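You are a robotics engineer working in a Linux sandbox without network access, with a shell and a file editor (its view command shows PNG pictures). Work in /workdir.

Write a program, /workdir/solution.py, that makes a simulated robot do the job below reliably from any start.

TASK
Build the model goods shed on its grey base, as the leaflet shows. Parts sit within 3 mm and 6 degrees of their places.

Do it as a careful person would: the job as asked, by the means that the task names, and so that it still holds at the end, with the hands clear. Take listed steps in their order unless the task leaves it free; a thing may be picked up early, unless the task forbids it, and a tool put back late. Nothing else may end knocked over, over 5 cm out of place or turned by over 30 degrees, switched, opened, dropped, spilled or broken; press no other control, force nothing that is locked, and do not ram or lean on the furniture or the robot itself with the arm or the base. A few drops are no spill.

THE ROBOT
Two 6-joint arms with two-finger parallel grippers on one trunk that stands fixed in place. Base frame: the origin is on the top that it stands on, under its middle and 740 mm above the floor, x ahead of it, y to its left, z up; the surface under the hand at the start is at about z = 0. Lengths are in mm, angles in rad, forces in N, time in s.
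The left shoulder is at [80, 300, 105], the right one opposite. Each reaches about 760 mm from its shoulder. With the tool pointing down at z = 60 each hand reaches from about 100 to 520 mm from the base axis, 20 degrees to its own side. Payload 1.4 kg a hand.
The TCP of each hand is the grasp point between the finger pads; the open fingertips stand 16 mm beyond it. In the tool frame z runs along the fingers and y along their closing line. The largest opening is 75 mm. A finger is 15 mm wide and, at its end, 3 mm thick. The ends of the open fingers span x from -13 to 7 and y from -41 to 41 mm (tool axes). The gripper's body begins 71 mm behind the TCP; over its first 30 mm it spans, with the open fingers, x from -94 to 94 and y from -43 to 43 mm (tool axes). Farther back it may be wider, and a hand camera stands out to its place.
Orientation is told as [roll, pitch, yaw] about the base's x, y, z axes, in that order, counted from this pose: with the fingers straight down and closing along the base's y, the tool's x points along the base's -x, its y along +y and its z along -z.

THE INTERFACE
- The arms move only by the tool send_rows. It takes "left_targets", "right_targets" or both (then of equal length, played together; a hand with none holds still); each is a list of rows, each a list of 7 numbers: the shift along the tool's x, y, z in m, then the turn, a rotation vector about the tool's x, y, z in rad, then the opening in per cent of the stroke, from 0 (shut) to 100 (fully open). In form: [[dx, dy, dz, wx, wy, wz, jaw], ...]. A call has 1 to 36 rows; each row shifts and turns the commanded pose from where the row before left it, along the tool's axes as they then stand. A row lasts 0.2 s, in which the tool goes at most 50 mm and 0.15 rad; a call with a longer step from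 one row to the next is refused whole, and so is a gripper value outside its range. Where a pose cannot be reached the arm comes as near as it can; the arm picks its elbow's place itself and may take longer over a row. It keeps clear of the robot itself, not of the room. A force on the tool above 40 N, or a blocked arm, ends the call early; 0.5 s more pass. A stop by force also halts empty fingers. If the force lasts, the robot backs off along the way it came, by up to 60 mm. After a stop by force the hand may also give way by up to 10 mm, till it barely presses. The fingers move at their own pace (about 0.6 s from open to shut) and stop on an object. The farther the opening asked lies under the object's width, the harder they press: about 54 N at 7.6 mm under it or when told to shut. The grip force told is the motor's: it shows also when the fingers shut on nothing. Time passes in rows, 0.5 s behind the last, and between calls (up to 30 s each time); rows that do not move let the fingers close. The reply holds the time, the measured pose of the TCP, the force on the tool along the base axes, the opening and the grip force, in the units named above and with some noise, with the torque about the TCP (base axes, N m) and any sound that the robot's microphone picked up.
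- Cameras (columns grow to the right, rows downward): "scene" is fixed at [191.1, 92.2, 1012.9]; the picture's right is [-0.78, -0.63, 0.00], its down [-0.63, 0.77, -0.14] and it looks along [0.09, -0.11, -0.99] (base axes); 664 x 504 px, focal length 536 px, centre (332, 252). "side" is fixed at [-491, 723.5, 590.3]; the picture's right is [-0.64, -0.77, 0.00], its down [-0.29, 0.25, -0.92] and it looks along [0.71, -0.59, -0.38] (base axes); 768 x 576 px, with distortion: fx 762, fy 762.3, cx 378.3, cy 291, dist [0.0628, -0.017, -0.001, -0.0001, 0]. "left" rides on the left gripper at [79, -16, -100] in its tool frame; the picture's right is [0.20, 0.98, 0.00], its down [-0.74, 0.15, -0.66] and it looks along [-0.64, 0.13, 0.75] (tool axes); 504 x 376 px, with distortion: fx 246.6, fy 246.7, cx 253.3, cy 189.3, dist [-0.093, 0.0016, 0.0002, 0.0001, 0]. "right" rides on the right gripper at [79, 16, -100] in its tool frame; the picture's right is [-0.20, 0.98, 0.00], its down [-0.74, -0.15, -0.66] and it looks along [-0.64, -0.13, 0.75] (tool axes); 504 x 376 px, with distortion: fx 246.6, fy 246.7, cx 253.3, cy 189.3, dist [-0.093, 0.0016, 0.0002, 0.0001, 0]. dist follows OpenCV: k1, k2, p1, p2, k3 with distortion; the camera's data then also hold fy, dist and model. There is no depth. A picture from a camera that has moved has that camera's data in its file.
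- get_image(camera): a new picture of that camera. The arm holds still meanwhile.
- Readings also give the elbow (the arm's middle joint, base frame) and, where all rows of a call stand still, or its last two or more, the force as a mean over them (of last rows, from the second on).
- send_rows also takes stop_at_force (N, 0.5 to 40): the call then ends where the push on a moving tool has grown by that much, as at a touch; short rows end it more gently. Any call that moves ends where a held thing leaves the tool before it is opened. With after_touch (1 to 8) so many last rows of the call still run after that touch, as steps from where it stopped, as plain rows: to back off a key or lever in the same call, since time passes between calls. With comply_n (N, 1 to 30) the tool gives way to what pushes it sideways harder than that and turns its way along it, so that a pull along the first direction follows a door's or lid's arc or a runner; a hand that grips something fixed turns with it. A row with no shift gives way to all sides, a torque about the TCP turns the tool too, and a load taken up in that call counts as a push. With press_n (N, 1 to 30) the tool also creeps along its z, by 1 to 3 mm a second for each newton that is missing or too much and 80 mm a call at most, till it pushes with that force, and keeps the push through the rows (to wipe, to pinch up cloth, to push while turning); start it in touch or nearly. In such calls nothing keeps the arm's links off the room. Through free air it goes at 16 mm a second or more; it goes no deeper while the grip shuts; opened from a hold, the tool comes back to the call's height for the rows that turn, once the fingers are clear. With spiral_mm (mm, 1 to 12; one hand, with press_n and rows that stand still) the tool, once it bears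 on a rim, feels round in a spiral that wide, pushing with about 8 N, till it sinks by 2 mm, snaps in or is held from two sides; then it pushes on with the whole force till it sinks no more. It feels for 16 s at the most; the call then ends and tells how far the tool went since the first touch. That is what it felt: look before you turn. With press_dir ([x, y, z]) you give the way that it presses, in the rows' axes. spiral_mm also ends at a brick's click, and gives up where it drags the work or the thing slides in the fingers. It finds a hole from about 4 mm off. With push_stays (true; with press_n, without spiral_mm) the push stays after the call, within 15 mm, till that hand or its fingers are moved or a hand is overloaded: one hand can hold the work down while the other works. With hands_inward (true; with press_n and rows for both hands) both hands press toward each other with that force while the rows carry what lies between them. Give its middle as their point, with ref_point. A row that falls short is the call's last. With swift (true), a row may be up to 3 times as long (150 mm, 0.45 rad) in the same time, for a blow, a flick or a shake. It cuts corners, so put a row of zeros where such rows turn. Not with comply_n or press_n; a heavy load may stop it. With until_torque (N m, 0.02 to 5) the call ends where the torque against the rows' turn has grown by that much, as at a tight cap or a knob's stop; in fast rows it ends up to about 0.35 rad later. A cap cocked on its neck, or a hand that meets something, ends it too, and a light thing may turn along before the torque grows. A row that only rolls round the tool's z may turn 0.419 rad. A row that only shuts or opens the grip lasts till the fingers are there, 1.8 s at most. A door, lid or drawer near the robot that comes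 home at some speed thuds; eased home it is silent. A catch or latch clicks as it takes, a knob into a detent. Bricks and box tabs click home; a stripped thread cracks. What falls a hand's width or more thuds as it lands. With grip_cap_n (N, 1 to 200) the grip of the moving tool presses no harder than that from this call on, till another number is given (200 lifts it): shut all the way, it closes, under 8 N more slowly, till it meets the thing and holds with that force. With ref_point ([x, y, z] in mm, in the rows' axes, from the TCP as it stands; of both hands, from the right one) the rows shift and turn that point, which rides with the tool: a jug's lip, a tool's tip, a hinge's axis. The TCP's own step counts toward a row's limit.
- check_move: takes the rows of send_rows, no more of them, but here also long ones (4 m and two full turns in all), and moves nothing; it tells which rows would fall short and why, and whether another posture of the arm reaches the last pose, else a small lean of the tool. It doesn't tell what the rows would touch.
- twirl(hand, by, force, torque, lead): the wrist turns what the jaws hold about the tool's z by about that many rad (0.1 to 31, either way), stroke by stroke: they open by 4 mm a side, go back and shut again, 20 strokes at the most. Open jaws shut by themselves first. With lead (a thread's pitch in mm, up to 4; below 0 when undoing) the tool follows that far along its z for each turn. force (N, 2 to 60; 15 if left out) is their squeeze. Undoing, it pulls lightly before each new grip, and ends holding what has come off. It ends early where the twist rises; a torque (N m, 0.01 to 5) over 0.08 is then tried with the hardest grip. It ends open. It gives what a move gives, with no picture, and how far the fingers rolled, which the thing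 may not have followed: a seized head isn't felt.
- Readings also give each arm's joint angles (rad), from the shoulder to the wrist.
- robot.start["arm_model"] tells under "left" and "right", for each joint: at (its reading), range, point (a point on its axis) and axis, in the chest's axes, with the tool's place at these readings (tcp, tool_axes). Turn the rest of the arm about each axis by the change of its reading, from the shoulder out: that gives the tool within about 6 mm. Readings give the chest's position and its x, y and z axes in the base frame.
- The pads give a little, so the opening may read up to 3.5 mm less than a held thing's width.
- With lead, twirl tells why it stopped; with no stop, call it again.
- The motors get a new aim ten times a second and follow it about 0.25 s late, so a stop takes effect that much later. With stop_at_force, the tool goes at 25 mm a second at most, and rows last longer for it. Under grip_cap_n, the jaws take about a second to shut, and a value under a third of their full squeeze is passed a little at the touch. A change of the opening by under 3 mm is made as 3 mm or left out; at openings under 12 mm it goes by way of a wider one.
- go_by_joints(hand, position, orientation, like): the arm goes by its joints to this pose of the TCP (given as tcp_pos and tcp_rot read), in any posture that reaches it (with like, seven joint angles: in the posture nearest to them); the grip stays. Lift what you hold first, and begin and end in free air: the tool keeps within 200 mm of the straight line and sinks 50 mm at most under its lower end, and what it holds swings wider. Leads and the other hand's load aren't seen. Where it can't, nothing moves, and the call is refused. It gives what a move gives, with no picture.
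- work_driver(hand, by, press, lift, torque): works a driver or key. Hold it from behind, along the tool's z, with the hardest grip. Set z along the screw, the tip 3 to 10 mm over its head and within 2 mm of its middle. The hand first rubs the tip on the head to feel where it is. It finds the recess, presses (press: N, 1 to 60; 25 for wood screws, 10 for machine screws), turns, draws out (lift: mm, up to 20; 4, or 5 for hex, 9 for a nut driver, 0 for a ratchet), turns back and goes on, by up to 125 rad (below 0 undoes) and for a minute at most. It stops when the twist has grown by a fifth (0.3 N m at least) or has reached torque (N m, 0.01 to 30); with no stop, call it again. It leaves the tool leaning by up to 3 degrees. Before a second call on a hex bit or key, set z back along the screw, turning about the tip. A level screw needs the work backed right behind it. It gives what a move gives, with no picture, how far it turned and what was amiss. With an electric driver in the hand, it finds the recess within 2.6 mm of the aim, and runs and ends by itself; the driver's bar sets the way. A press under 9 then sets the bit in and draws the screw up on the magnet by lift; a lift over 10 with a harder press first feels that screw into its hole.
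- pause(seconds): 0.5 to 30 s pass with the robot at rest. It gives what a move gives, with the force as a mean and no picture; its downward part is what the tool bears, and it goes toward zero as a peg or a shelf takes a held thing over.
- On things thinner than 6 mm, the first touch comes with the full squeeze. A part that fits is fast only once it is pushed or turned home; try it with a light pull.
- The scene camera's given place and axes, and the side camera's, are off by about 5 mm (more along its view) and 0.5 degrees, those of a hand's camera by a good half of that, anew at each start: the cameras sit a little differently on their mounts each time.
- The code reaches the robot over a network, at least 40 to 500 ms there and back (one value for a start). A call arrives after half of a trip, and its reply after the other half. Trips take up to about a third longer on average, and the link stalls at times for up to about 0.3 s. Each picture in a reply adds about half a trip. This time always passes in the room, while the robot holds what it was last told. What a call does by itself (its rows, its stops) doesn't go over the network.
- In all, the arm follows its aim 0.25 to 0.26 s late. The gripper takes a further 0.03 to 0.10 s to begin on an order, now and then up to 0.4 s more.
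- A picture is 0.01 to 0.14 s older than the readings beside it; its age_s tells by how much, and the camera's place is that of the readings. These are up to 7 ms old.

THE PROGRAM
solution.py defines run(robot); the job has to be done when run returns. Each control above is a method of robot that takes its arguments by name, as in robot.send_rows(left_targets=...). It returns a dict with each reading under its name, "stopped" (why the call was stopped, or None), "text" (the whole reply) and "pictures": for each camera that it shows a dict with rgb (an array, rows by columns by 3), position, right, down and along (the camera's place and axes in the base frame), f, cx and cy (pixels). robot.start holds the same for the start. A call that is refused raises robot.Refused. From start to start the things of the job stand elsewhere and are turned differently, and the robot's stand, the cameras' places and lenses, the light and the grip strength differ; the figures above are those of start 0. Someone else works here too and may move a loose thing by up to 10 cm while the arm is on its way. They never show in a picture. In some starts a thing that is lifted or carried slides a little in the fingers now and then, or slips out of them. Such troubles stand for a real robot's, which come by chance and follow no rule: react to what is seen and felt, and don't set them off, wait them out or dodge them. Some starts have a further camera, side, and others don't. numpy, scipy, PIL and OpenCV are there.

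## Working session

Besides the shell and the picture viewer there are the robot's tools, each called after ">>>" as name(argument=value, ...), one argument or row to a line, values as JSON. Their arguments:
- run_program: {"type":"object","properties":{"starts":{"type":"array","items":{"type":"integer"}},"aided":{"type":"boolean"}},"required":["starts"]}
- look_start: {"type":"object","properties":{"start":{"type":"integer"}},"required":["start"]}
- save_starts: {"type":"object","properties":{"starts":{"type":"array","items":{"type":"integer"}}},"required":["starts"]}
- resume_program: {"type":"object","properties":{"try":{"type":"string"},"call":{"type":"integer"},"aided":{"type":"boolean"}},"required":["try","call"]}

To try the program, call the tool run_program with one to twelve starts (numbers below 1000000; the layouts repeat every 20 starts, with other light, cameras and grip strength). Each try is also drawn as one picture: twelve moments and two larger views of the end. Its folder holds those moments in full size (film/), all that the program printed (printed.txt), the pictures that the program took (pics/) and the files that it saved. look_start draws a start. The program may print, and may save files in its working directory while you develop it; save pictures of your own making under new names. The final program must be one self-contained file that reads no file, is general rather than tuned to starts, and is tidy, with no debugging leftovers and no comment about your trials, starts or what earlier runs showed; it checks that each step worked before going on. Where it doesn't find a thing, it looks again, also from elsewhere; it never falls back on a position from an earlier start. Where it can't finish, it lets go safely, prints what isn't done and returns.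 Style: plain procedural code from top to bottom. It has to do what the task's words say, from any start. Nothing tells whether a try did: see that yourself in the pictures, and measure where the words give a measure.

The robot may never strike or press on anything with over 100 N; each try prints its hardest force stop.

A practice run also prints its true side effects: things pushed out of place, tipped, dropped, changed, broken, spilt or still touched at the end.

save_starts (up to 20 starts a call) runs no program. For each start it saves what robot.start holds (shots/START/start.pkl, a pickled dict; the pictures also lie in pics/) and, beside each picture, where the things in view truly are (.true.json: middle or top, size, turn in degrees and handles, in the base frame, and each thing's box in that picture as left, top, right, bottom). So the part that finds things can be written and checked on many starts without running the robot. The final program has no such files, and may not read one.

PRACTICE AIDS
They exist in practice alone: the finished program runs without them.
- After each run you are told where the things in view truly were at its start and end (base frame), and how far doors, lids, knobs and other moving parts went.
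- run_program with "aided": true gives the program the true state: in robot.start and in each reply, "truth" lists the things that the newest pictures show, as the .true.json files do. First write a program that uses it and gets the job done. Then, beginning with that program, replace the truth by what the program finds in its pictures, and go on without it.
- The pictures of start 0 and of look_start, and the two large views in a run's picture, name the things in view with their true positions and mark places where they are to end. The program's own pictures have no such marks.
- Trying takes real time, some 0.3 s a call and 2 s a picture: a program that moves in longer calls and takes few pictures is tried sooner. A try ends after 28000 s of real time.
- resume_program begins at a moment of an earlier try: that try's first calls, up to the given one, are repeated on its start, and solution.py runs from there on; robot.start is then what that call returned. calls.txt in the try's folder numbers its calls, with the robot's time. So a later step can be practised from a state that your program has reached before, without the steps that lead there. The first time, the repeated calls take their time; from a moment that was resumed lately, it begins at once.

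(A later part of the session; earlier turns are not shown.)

View /workdir/v/a.png

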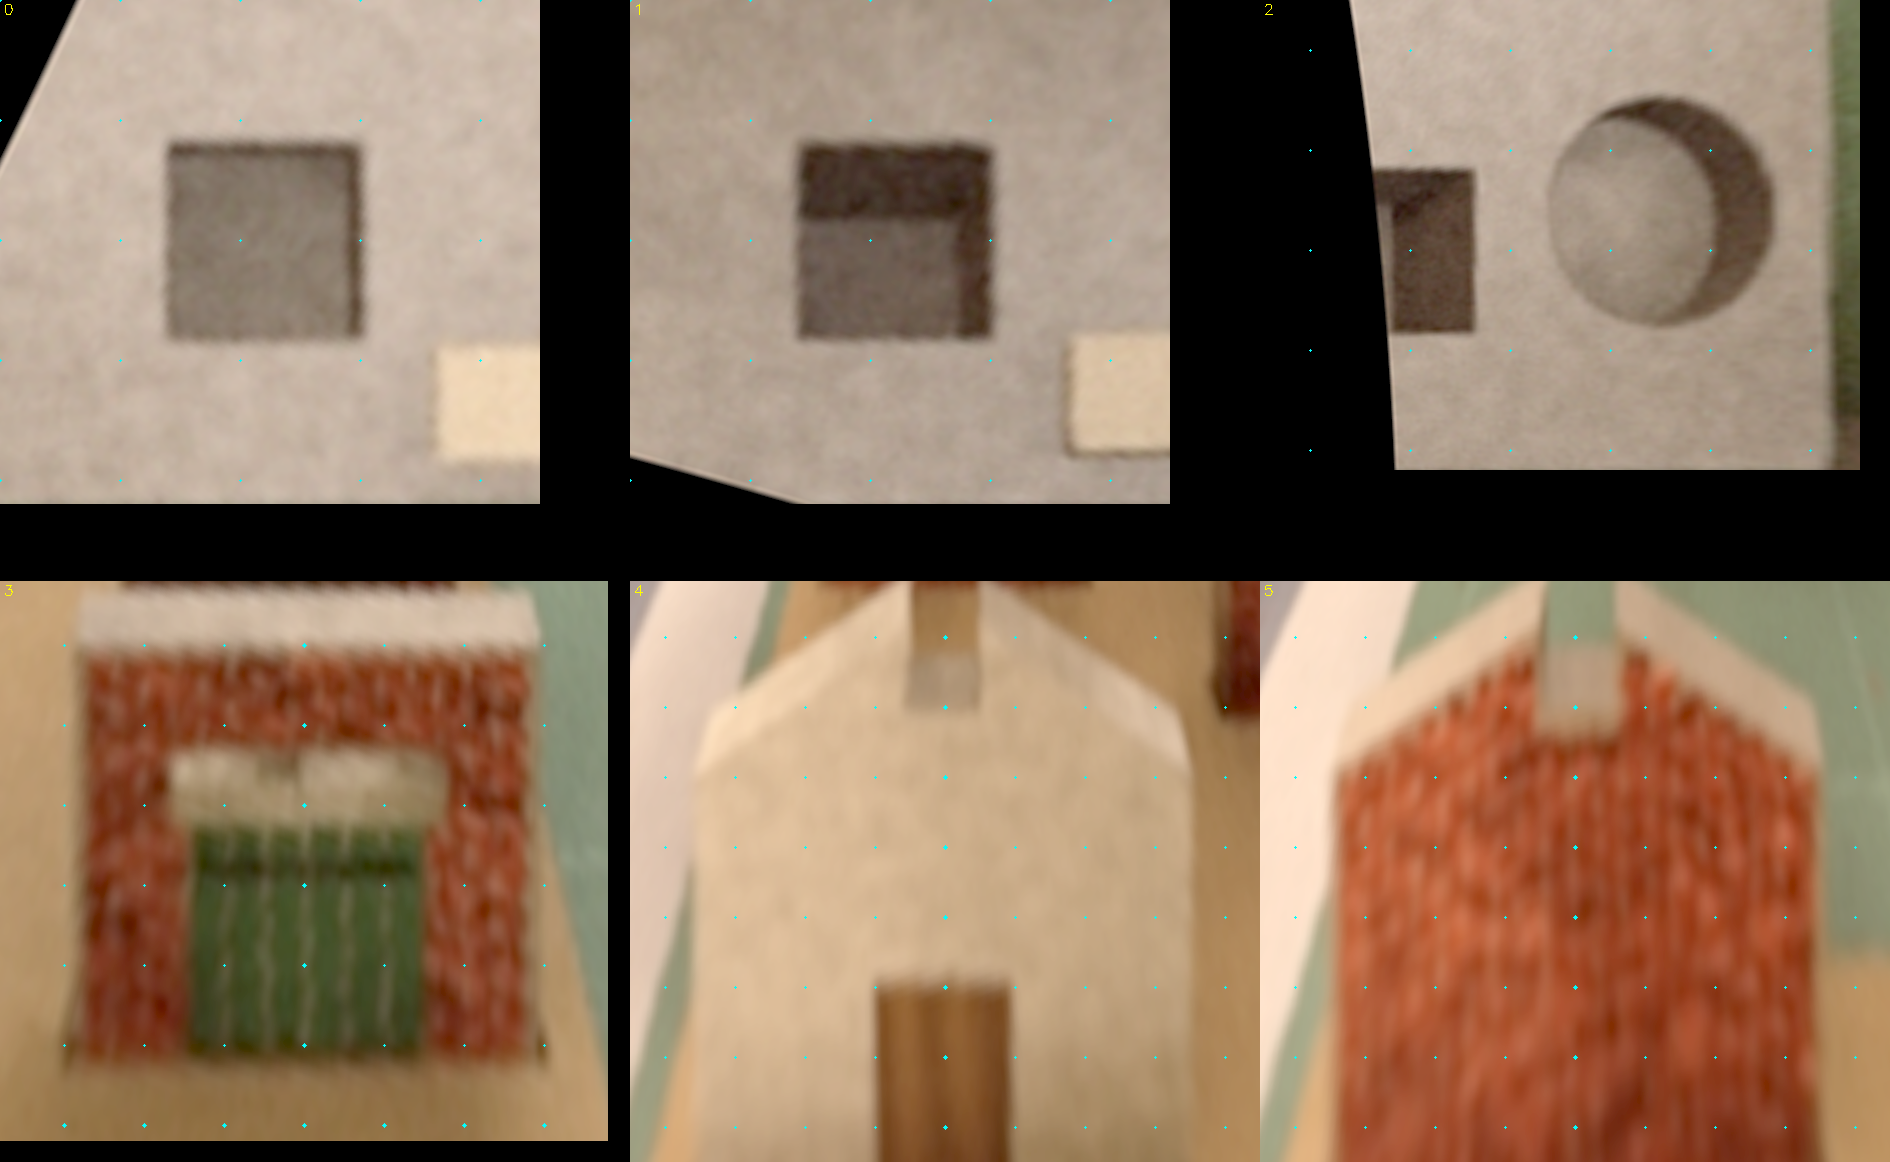

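View /workdir/v/b.png

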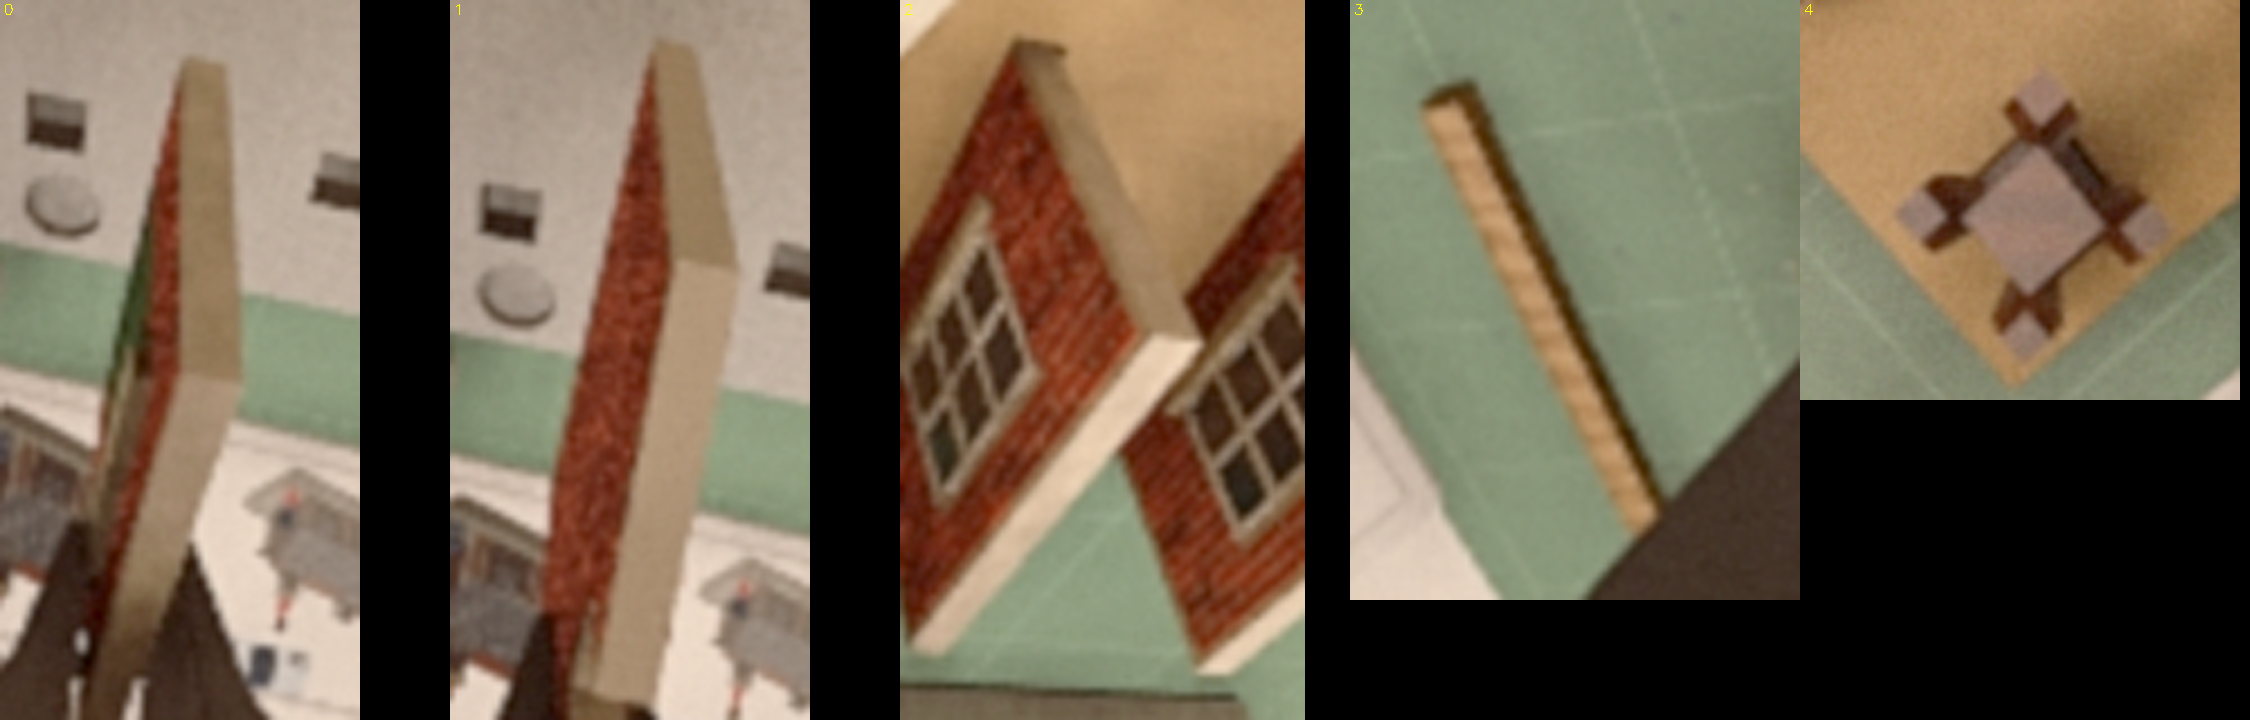

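```bash
cd /workdir; ls -la . dev dev/src; cat dev/src/a_math.py dev/src/b_shapes.py
```

```text
.:
total 40
drwxr-xr-x  8 agent agent 4096 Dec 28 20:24 .
drwxr-xr-x 22 root  root  4096 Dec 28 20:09 ..
drwxr-xr-x  4 agent agent 4096 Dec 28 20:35 dev
drwxr-xr-x  2 agent agent 4096 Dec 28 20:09 pics
drwxr-xr-x  7 agent agent 4096 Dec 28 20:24 runs
drwxr-xr-x 22 agent agent 4096 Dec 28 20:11 shots
-rw-r--r--  1 agent agent 1820 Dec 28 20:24 solution.py
drwxr-xr-x  3 agent agent 4096 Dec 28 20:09 start0
drwxr-xr-x  2 agent agent 4096 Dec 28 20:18 v

dev:
total 15804
drwxr-xr-x 4 agent agent     4096 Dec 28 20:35 .
drwxr-xr-x 8 agent agent     4096 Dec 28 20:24 ..
drwxr-xr-x 2 agent agent     4096 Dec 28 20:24 __pycache__
-rw-r--r-- 1 agent agent     3274 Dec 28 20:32 bundle.py
-rw-r--r-- 1 agent agent     1745 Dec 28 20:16 camu.py
-rw-r--r-- 1 agent agent     5462 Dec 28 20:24 expl.py
-rw-r--r-- 1 agent agent     2416 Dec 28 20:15 kin.py
-rw-r--r-- 1 agent agent     6388 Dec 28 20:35 lab.py
-rw-r--r-- 1 agent agent     1028 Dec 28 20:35 par.json
-rw-r--r-- 1 agent agent 16119332 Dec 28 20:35 reg.pkl
drwxr-xr-x 2 agent agent     4096 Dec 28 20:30 src
-rw-r--r-- 1 agent agent      577 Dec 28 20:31 t1.py
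-rw-r--r-- 1 agent agent     1037 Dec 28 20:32 t2.py
-rw-r--r-- 1 agent agent     1621 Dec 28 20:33 t3.py

dev/src:
total 36
drwxr-xr-x 2 agent agent  4096 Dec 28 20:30 .
drwxr-xr-x 4 agent agent  4096 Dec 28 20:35 ..
-rw-r--r-- 1 agent agent  1996 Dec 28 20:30 a_math.py
-rw-r--r-- 1 agent agent  4255 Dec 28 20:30 b_shapes.py
-rw-r--r-- 1 agent agent 12685 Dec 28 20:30 d_vision.py
"""Builds the model goods shed as its leaflet shows. Lengths are in mm, angles in rad.

The fixed camera finds the parts. The hand cameras then fit solid models of the parts to the
edges in their pictures, which tells where the hand, the held part and its seat truly are.
"""
import itertools

import cv2
import numpy as np
from scipy.spatial import ConvexHull
from scipy.spatial.transform import Rotation

DEG = np.pi / 180


# ---------------------------------------------------------------- poses

def rotation(vector):
    return cv2.Rodrigues(np.asarray(vector, float))[0]


def rotation_vector(R):
    return Rotation.from_matrix(R).as_rotvec()


def rot_x(a):
    c, s = np.cos(a), np.sin(a)
    return np.array([[1, 0, 0], [0, c, -s], [0, s, c]])


def rot_y(a):
    c, s = np.cos(a), np.sin(a)
    return np.array([[c, 0, s], [0, 1, 0], [-s, 0, c]])


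def rot_z(a):
    c, s = np.cos(a), np.sin(a)
    return np.array([[c, -s, 0], [s, c, 0], [0, 0, 1]])


def pose(R, p=(0, 0, 0)):
    T = np.eye(4)
    T[:3, :3], T[:3, 3] = R, p
    return T


def at(x=0.0, y=0.0, z=0.0, yaw=0.0):
    return pose(rot_z(yaw), (x, y, z))


def inverse(T):
    return pose(T[:3, :3].T, -T[:3, :3].T @ T[:3, 3])


def apply(T, points):
    return np.asarray(points, float) @ T[:3, :3].T + T[:3, 3]


def nudge(six):
    """The pose of a small shift and turn."""
    return pose(rotation(six[3:]), six[:3])


def offset(A, B):
    """The shift and turn that lead from pose A to pose B, in the axes of A."""
    D = inverse(A) @ B
    return np.r_[D[:3, 3], rotation_vector(D[:3, :3])]


def yaw_of(T):
    return np.arctan2(T[1, 0] - T[0, 1], T[0, 0] + T[1, 1])


def lean_of(T):
    return np.arccos(np.clip(T[2, 2], -1, 1))


def spread(x, y, z, roll, pitch, yaw):
    """The covariance of a pose, from deviations in mm and degrees."""
    return np.diag(np.square([x, y, z, roll * DEG, pitch * DEG, yaw * DEG]))


def unit(v):
    return v / np.maximum(np.linalg.norm(v, axis=-1, keepdims=True), 1e-9)


# ---------------------------------------------------------------- solid models

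# The usual colour of each paint on a face that looks up, and on an upright face.
PAINTS = {
    "table": ((205, 175, 155), (205, 175, 155)),
    "mat": ((95, 115, 80), (95, 115, 80)),
    "stone": ((160, 140, 125), (62, 52, 40)),
    "hole": ((70, 60, 50), (40, 32, 25)),
    "step": ((215, 175, 130), (120, 95, 65)),
    "rack": ((160, 110, 55), (80, 52, 24)),
    "post": ((80, 50, 38), (32, 15, 9)),
    "brick": ((140, 50, 30), (88, 28, 14)),
    "cream": ((220, 185, 150), (125, 98, 68)),
    "plaster": ((220, 185, 150), (145, 112, 78)),
    "joinery": ((130, 105, 75), (75, 58, 38)),
    "beam": ((160, 105, 50), (75, 45, 20)),
    "slate": ((75, 66, 72), (45, 40, 42)),
    "ridge": ((175, 72, 35), (100, 36, 16)),
    "lead": ((120, 105, 100), (55, 46, 40)),
    "louvre": ((150, 130, 110), (85, 70, 55)),
    "clay": ((180, 85, 42), (95, 38, 16)),
    "blue": ((60, 82, 115), (25, 35, 52)),
    "finger": ((50, 40, 35), (42, 33, 28)),
    "paper": ((215, 185, 165), (200, 170, 150)),
}
PAINT_NAMES = list(PAINTS)
PAINT_COLOURS = np.array(list(PAINTS.values()), float)


def solid(points, paint, faces=None):
    """A convex solid; faces is another paint for the sides that look along y."""
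    points = np.array(points, float)
    hull = ConvexHull(points)
    planes = hull.equations[np.unique(hull.equations.round(4) + 0.0, axis=0, return_index=True)[1]]
    corners = points[hull.vertices]
    lies_on = np.abs(corners @ planes[:, :3].T + planes[:, 3]) < 0.02
    edges = [(corners[i], corners[j]) for i, j in itertools.combinations(range(len(corners)), 2)
             if (lies_on[i] & lies_on[j]).sum() > 1]
    paints = [PAINT_NAMES.index(faces if faces and abs(n[1]) > 0.99 else paint) for n in planes]
    return {"planes": planes, "paints": paints, "edges": edges, "corners": corners}


def box(xs, ys, zs, paint, faces=None):
    return solid(list(itertools.product(xs, ys, zs)), paint, faces)


def block(x, y, zs, paint, faces=None):
    """A box of this length and width, centred on the z axis."""
    return box((-x / 2, x / 2), (-y / 2, y / 2), zs, paint, faces)


def drum(radius, zs, paint, x=0.0, y=0.0, sides=20):
    turns = np.arange(sides) * 2 * np.pi / sides
    return solid([(x + radius * np.cos(a), y + radius * np.sin(a), z) for a in turns for z in zs], paint)


def plate(outline, thickness, paint, faces):
    """An outline in x and z, made thick along y."""
    return solid([(x, y, z) for x, z in outline for y in (-thickness / 2, thickness / 2)], paint, faces)


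def pierced(xs, ys, zs, holes, floor, paint):
    """A slab with oblong holes (x0, x1, y0, y1) that reach down to the floor, as boxes."""
    solids = [box(xs, ys, (zs[0], floor), paint)]
    cuts = sorted({*ys, *(y for hole in holes for y in hole[2:])})
    for y0, y1 in zip(cuts, cuts[1:]):
        gaps = sorted(x for hole in holes if hole[2] <= y0 < hole[3] for x in hole[:2])
        ends = [xs[0], *gaps, xs[1]]
        solids += [box(span, (y0, y1), (floor, zs[1]), paint) for span in zip(ends[::2], ends[1::2])]
    return solids + [box(hole[:2], hole[2:], (floor, floor + 0.05), "hole") for hole in holes]


def shape(solids, pitch=2.0):
    """Packs solids for ray casting, and strews points along their edges."""
    width = max(len(s["planes"]) for s in solids)
    planes = np.tile([0, 0, 0, -1.0], (len(solids), width, 1))
    paints = np.zeros((len(solids), width), int)
    points, ways = [], []
    for i, s in enumerate(solids):
        planes[i, :len(s["planes"])], paints[i, :len(s["planes"])] = s["planes"], s["paints"]
        for a, b in s["edges"]:
            count = int(np.linalg.norm(b - a) / pitch + 0.3)
            points += [a + (b - a) * (k + 0.5) / count for k in range(count)]
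            ways += [unit(b - a)] * count
    points, ways = np.array(points), np.array(ways)
    depth = np.einsum("nc,skc->nsk", points, planes[..., :3]) + planes[..., 3]
    outside = depth.max(2).min(1) > -0.02
    corners = np.concatenate([s["corners"] for s in solids])
    return {"planes": planes, "paints": paints, "points": points[outside], "ways": ways[outside],
            "corners": corners, "low": corners.min(0), "high": corners.max(0)}
```

```bash
cd /workdir; cat dev/src/d_vision.py; cat dev/kin.py
```

```text
# ---------------------------------------------------------------- the map of things

# Every thing, tool and camera is a frame: its pose in its parent, and how sure that pose is.
FRAMES = {}


def put(name, T, cov, parent=None, form=None):
    form = form or FRAMES.get(name, {}).get("form")
    FRAMES[name] = {"T": T, "cov": cov, "parent": parent, "form": form}


def lineage(name):
    return [name] + lineage(FRAMES[name]["parent"]) if name else []


def where(name):
    frame = FRAMES[name]
    return where(frame["parent"]) @ frame["T"] if frame["parent"] else frame["T"]


def things():
    return [name for name, frame in FRAMES.items() if frame["form"]]


# ---------------------------------------------------------------- pictures and rays

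def camera_pose(picture):
    left, _, right = np.linalg.svd(np.c_[picture["right"], picture["down"], picture["along"]])
    return pose(left @ right, picture["position"])


def make_view(name, picture):
    rgb = picture["rgb"].astype(np.float32)
    return {"camera": name, "rgb": rgb, "size": np.array(rgb.shape[1::-1]), "slopes": {},
            "focal": np.array([picture["f"], picture.get("fy", picture["f"])]),
            "centre": np.array([picture["cx"], picture["cy"]]),
            "dist": np.array(picture.get("dist", np.zeros(5)), float)}


def distort(view, xy):
    k1, k2, p1, p2, k3 = view["dist"]
    x, y = xy[..., 0], xy[..., 1]
    r2 = np.minimum(x * x + y * y, 3.0)
    gain = 1 + r2 * (k1 + r2 * (k2 + r2 * k3))
    return np.stack([x * gain + 2 * p1 * x * y + p2 * (r2 + 2 * x * x),
                     y * gain + 2 * p2 * x * y + p1 * (r2 + 2 * y * y)], -1)


def project(view, points):
    """The pixels of points that are given in the camera's axes."""
    return distort(view, points[..., :2] / np.maximum(points[..., 2:], 1.0)) * view["focal"] + view["centre"]


def rays(view, pixels):
    """The directions, in the camera's axes and with z = 1, of these pixels."""
    wanted = (pixels - view["centre"]) / view["focal"]
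    xy = wanted.copy()
    for _ in range(12):
        xy += wanted - distort(view, xy)
    return np.concatenate([xy, np.ones_like(xy[..., :1])], -1)


def cast(C, directions, names):
    """What rays from the camera pose C meet first: depth, index into names and usual colour."""
    count = len(directions)
    falling = directions @ C[2, :3]
    depth = np.where(falling < -1e-3, (-0.3 - C[2, 3]) / np.minimum(falling, -1e-3), 1e4)
    owner, paint, upward = np.full(count, -1), np.zeros(count, int), np.ones(count)
    for index, name in enumerate(names):
        form, T = FRAMES[name]["form"], where(name)
        local = inverse(T) @ C
        origin, ways = local[:3, 3], directions @ local[:3, :3].T + 1e-9
        a, b = (form["low"] - 0.1 - origin) / ways, (form["high"] + 0.1 - origin) / ways
        enter, leave = np.minimum(a, b).max(1), np.maximum(a, b).min(1)
        near = np.flatnonzero((enter < leave) & (leave > 0) & (enter < depth))
        if not len(near):
            continue
        normals = form["planes"][..., :3]
        rate = (ways[near] @ normals.reshape(-1, 3).T).reshape(len(near), *normals.shape[:2]) + 1e-12
        reach = -(normals @ origin + form["planes"][..., 3]) / rate
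        entering = np.where(rate < 0, reach, -1e9)
        enter = entering.max(2)
        enter[(enter > np.where(rate > 0, reach, 1e9).min(2)) | (enter < 0)] = 1e9
        first, each = enter.argmin(1), np.arange(len(near))
        hit = enter[each, first] < depth[near]
        face, chosen = entering[each, first].argmax(1)[hit], near[hit]
        depth[chosen], owner[chosen] = enter[each, first][hit], index
        paint[chosen] = form["paints"][first[hit], face]
        upward[chosen] = normals[first[hit], face] @ T[2, :3]
    lit = np.clip(upward, 0, 1)[:, None]
    return depth, owner, PAINT_COLOURS[paint, 0] * lit + PAINT_COLOURS[paint, 1] * (1 - lit)


def tone(rgb):
    """Colours on a scale where a step is the same in light and shade."""
    return np.log(rgb + 25.0)


def expected_edges(view, names, spacing=3.0):
    """The edge points of these things that the camera should see, with the colours on either side."""
    C, everything = where(view["camera"]), things()
    found = []
    for index, name in enumerate(names):
        form, T = FRAMES[name]["form"], inverse(C) @ where(name)
        seen = apply(T, form["points"])
        pixels = project(view, seen)
        along = project(view, seen + 0.5 * form["ways"] @ T[:3, :3].T) - pixels
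        keep = (seen[:, 2] > 15) & (pixels > 3).all(1) & (pixels < view["size"] - 4).all(1)
        keep &= np.linalg.norm(along, axis=1) * seen[:, 2] > 0.08 * view["focal"][0]
        found.append(np.c_[np.full(len(seen), index), form["points"], seen, pixels, unit(along)[:, ::-1] * (1, -1)][keep])
    found = np.concatenate(found)
    cells = np.c_[found[:, 0], found[:, 7:9] // spacing, found[:, 6] // 4, np.abs(found[:, 9]) // 0.25]
    found = found[np.unique(cells.astype(int) @ [10 ** 11, 10 ** 8, 10 ** 5, 10, 1], return_index=True)[1]]
    found = found[cast(C, found[:, 4:7] / found[:, 6:7], everything)[0] > found[:, 6] - 0.4]
    pixels, across = found[:, 7:9], found[:, 9:11]
    steps = np.array([-2.2, -0.15, 0.15, 2.2])[:, None, None]
    _, owner, colour = cast(C, rays(view, (pixels + steps * across).reshape(-1, 2)), everything)
    owner, colour = owner.reshape(4, -1), colour.reshape(4, -1, 3)
    jumps = np.linalg.norm(np.diff(colour, axis=0), axis=2)
    own = np.array([everything.index(name) for name in names])[found[:, 0].astype(int)]
    strength = np.linalg.norm(tone(colour[2]) - tone(colour[1]), axis=1)
    keep = (strength > 0.3) & (jumps[1] > 2.5 * np.maximum(jumps[0], jumps[2])) & (owner[1:3] == own).any(0)
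    return {"names": names, "index": found[keep, 0].astype(int), "points": found[keep, 1:4],
            "across": across[keep], "before": colour[1, keep], "after": colour[2, keep]}


def edge_pixels(view, edges, free):
    """The pixels of the edge points, and how they move with small nudges of the free frames."""
    C, placed = where(view["camera"]), np.zeros_like(edges["points"])
    for index, name in enumerate(edges["names"]):
        placed[edges["index"] == index] = apply(where(name), edges["points"][edges["index"] == index])
    seen = apply(inverse(C), placed)
    pixels = project(view, seen)
    gains = np.stack([(project(view, seen + 0.01 * axis) - pixels) / 0.01 for axis in C[:3, :3]], -1)
    moves = np.zeros((len(placed), 2, 6 * len(free)))
    for k, name in enumerate(free):
        signs = np.array([name in lineage(other) for other in edges["names"]], float) - (name in lineage(view["camera"]))
        F = where(name)
        shifts = gains @ F[:3, :3] * signs[edges["index"], None, None]
        moves[..., 6 * k:6 * k + 6] = np.concatenate([shifts, np.cross(apply(inverse(F), placed)[:, None], shifts)], -1)
    return pixels, moves


def sample(image, pixels):
    pixels = pixels.astype(np.float32)
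    return cv2.remap(image, pixels[..., 0], pixels[..., 1], cv2.INTER_LINEAR, borderMode=cv2.BORDER_REPLICATE)


def slopes(view, blur):
    """The change of tone along x and y over about four blur widths."""
    if blur not in view["slopes"]:
        soft = cv2.GaussianBlur(tone(view["rgb"]), (0, 0), blur)
        view["slopes"][blur] = [cv2.Sobel(soft, cv2.CV_32F, dx, 1 - dx, scale=np.hypot(blur, 1.2) * 2.5 / 8) for dx in (1, 0)]
    return view["slopes"][blur]


def likeness(change, wanted):
    """From 0 to 1: how well changes of tone match the wanted ones in direction and size."""
    size = np.linalg.norm(wanted, axis=-1)
    along = (change * wanted).sum(-1) / size
    aside = np.maximum((change * change).sum(-1) - along * along, 0)
    return np.clip(along / (0.6 * size), 0, 1) / (1 + aside / (0.02 + 0.12 * along * along))


def search(view, names, free, rng):
    """Finds roughly, within their uncertainty, where the free frames must be to fit the picture."""
    edges = expected_edges(view, names, 5.0)
    if len(edges["index"]) < 8:
        return
    weights = 1 / np.sqrt(np.bincount(edges["index"])[edges["index"]] + 30.0)
    some = rng.choice(len(weights), min(len(weights), 220), replace=False, p=weights / weights.sum())
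    edges = {key: value if key == "names" else value[some] for key, value in edges.items()}
    pixels, moves = edge_pixels(view, edges, free)
    root = np.zeros((6 * len(free),) * 2)
    for k, name in enumerate(free):
        root[6 * k:6 * k + 6, 6 * k:6 * k + 6] = np.linalg.cholesky(FRAMES[name]["cov"])
    moves = moves.reshape(-1, len(root)) @ root
    _, sizes, axes = np.linalg.svd(moves / np.sqrt(len(pixels)), full_matrices=False)
    axes, sizes = axes[sizes > 0.25], sizes[sizes > 0.25]
    if not len(sizes):
        return
    moves, wanted = moves @ axes.T, (tone(edges["after"]) - tone(edges["before"])).astype(np.float32)
    across = edges["across"].astype(np.float32)
    tries = rng.normal(size=(1200, len(sizes))) * np.where(np.arange(len(sizes)) < 3, 1.3, 0.6)
    tries[0] = 0
    for blur in (4.0, 4.0, 2.5, 2.5, 1.5, 1.5, 1.0):
        if blur > 1.5 and blur > 0.8 * sizes[0]:
            continue
        spots = pixels + (tries @ moves.T).reshape(len(tries), -1, 2)
        dx, dy = slopes(view, blur)
        change = sample(dx, spots) * across[:, :1] + sample(dy, spots) * across[:, 1:]
        score = likeness(change, wanted).mean(1) - 0.004 * (tries ** 2).sum(1)
        best = tries[np.argsort(-score)[:12]]
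        tries = np.repeat(best, 30, axis=0)
        tries += rng.normal(size=tries.shape) * np.minimum(0.55 * blur / sizes, 0.6)
        tries[::30] = best
    for name, six in zip(free, (root @ axes.T @ best[0]).reshape(-1, 6)):
        FRAMES[name]["T"] = FRAMES[name]["T"] @ nudge(six)


def measure(view, edges, pixels, reach):
    """For each edge point, how far across it the picture's own edge lies, and how alike that is."""
    across, steps = edges["across"], np.arange(-reach - 2, reach + 2.1, 0.5)
    spots = pixels[:, None] + steps[:, None] * across[:, None]
    along = across[:, None, ::-1] * (1, -1)
    line = sum(sample(view["rgb"], spots + k * along) for k in (-1.3, 0, 1.3)) / 3
    alike = likeness(tone(line[:, 8:]) - tone(line[:, :-8]), (tone(edges["after"]) - tone(edges["before"]))[:, None])
    rise = np.einsum("nsc,nc->ns", line[:, 4:] + line[:, 3:-1] - line[:, 1:-3] - line[:, :-4], unit(edges["after"] - edges["before"]))
    before, middle, after = rise[:, 1:-3], rise[:, 2:-2], rise[:, 3:-1]
    worth = alike * ((middle >= before) & (middle > after)) * np.clip(middle / (middle.max(1, keepdims=True) + 1e-3), 0, 1) ** 0.5
    steps, each = steps[4:-4], np.arange(len(pixels))
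    k = (worth * np.exp(-0.5 * (steps / (0.6 * reach)) ** 2)).argmax(1)
    between = 0.5 * (before - after)[each, k] / np.minimum((before - 2 * middle + after)[each, k], -1e-3)
    return steps[k] + 0.5 * np.clip(between, -1, 1), worth[each, k]


def fit(view, names, free, priors=None):
    """Moves the free frames till the edges of the named things lie on the picture's.

    Returns, for each thing, how many edge points should show and which share of them does,
    and the covariance of the free frames.
    """
    priors = priors or [FRAMES[name]["T"] for name in free]
    trust = np.zeros((6 * len(free),) * 2)
    for k, name in enumerate(free):
        trust[6 * k:6 * k + 6, 6 * k:6 * k + 6] = np.linalg.inv(FRAMES[name]["cov"])
    known = trust
    for reach, softness in ((5.0, 1.5), (3.5, 0.8), (2.5, 0.5)):
        edges = expected_edges(view, names)
        if not len(edges["index"]):
            return {name: (0, 0.0) for name in names}, np.linalg.inv(trust)
        pixels, moves = edge_pixels(view, edges, free)
        misses, worth = measure(view, edges, pixels, reach)
        rates = np.einsum("nc,nck->nk", edges["across"], moves)
        strayed = np.ravel([offset(prior, FRAMES[name]["T"]) for name, prior in zip(free, priors)])
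        step = np.zeros(len(trust))
        for width in softness * np.array([3, 2, 1.4, 1, 1]):
            weights = worth ** 2 / (1 + ((misses - rates @ step) / width) ** 2) ** 2 / 0.6 ** 2
            known = trust + (rates.T * weights) @ rates
            step = np.linalg.solve(known, rates.T @ (weights * misses) - trust @ strayed)
        for name, six in zip(free, step.reshape(-1, 6)):
            FRAMES[name]["T"] = FRAMES[name]["T"] @ nudge(six)
    shown = (np.abs(misses - rates @ step) < 1.0) & (worth > 0.3)
    counts = np.bincount(edges["index"], minlength=len(names))
    shares = np.bincount(edges["index"], shown, len(names)) / np.maximum(counts, 1)
    return dict(zip(names, zip(counts, shares))), np.linalg.inv(known)
import numpy as np
from scipy.spatial.transform import Rotation as Rot
R0=np.diag([-1.,1,-1])
def rv(v): return Rot.from_rotvec(v).as_matrix()
def vr(R): return Rot.from_matrix(R).as_rotvec()
def Rx(a): c,s=np.cos(a),np.sin(a); return np.array([[1,0,0],[0,c,-s],[0,s,c]])
def Ry(a): c,s=np.cos(a),np.sin(a); return np.array([[c,0,s],[0,1,0],[-s,0,c]])
def Rz(a): c,s=np.cos(a),np.sin(a); return np.array([[c,-s,0],[s,c,0],[0,0,1]])
def mk(R,p):
    T=np.eye(4);T[:3,:3]=R;T[:3,3]=p;return T
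def inv(T): return mk(T[:3,:3].T,-T[:3,:3].T@T[:3,3])
def rpy2R(r): return Rz(r[2])@Ry(r[1])@Rx(r[0])@R0
def R2rpy(R): return Rot.from_matrix(R@R0).as_euler('xyz')
SG={'left':1,'right':-1}
L1=264.;L2=252.24;A2=0.2402;L3=74.1;TOFF=np.array([44.,0,166.2])
# q in a symmetric convention: q0 azimuth, q1 shoulder, q2 elbow, q3 wrist pitch, q4 wrist yaw (about pitched x), q5 roll
def q_of(hand,j):
    s=SG[hand]
    return np.array([-s*j[0],j[1],j[3],j[4],s*(j[5]-np.pi/2),s*j[6]])
def fk(hand,q):
    s=SG[hand];Z=Rz(q[0]);b=np.array([60,300*s,105.])
    d=lambda a:np.array([np.sin(a),0,np.cos(a)])
    e=np.array([20,0,0])+L1*d(q[1]);w=e+L2*d(q[1]+q[2]-A2);p=q[1]+q[2]+q[3];W=w+L3*d(p)
    R=Z@Ry(p-np.pi)@Rx(q[4])@Rz(q[5])@R0
    return mk(R,b+Z@W+R@TOFF)
def ik(hand,T):
    s=SG[hand];b=np.array([60,300*s,105.]);R=T[:3,:3]
    W=T[:3,3]-R@TOFF-b;q0=np.arctan2(W[1],W[0])
    M=Rz(-q0)@R@R0
    q4=np.arcsin(np.clip(-M[1,2],-1,1));p=np.arctan2(M[0,2],M[2,2])+np.pi;q5=np.arctan2(M[1,0],M[1,1])
    r=np.hypot(W[0],W[1])-20-L3*np.sin(p);z=W[2]-L3*np.cos(p)
    c=(r*r+z*z-L1*L1-L2*L2)/(2*L1*L2)
    if abs(c)>1: return None
    e=np.arccos(c);q1=np.arctan2(r,z)-np.arctan2(L2*np.sin(e),L1+L2*np.cos(e));q2=e+A2
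    return np.array([q0,q1,q2,p-q1-q2,q4,q5])
def margin(hand,q):
    if q is None: return -9
    lo=np.array([-3.0 if hand=='left' else -2.58,-1.536,0.45,-1.536,-1.536,-2.059]);hi=np.array([2.58 if hand=='left' else 3.0,2.059,3.054,1.536,1.536,2.059])
    return min((q-lo).min(),(hi-q).min())
def read(r,h): return mk(rpy2R(r[h+'_tcp_rot']),r[h+'_tcp_pos'])
def rows_between(A,B,jaw,step=35.,turn=0.13,n=None):
    w=vr(A[:3,:3].T@B[:3,:3]);d=B[:3,3]-A[:3,3]
    n=n or max(1,int(np.ceil(max(np.linalg.norm(d)/step,np.linalg.norm(w)/turn))))
    out=[]
    for i in range(n):
        Ri=A[:3,:3]@rv(w*i/n)
        out.append(list(Ri.T@d/n/1000)+list(w/n)+[jaw])
    return [[float(x) for x in r] for r in out]
```

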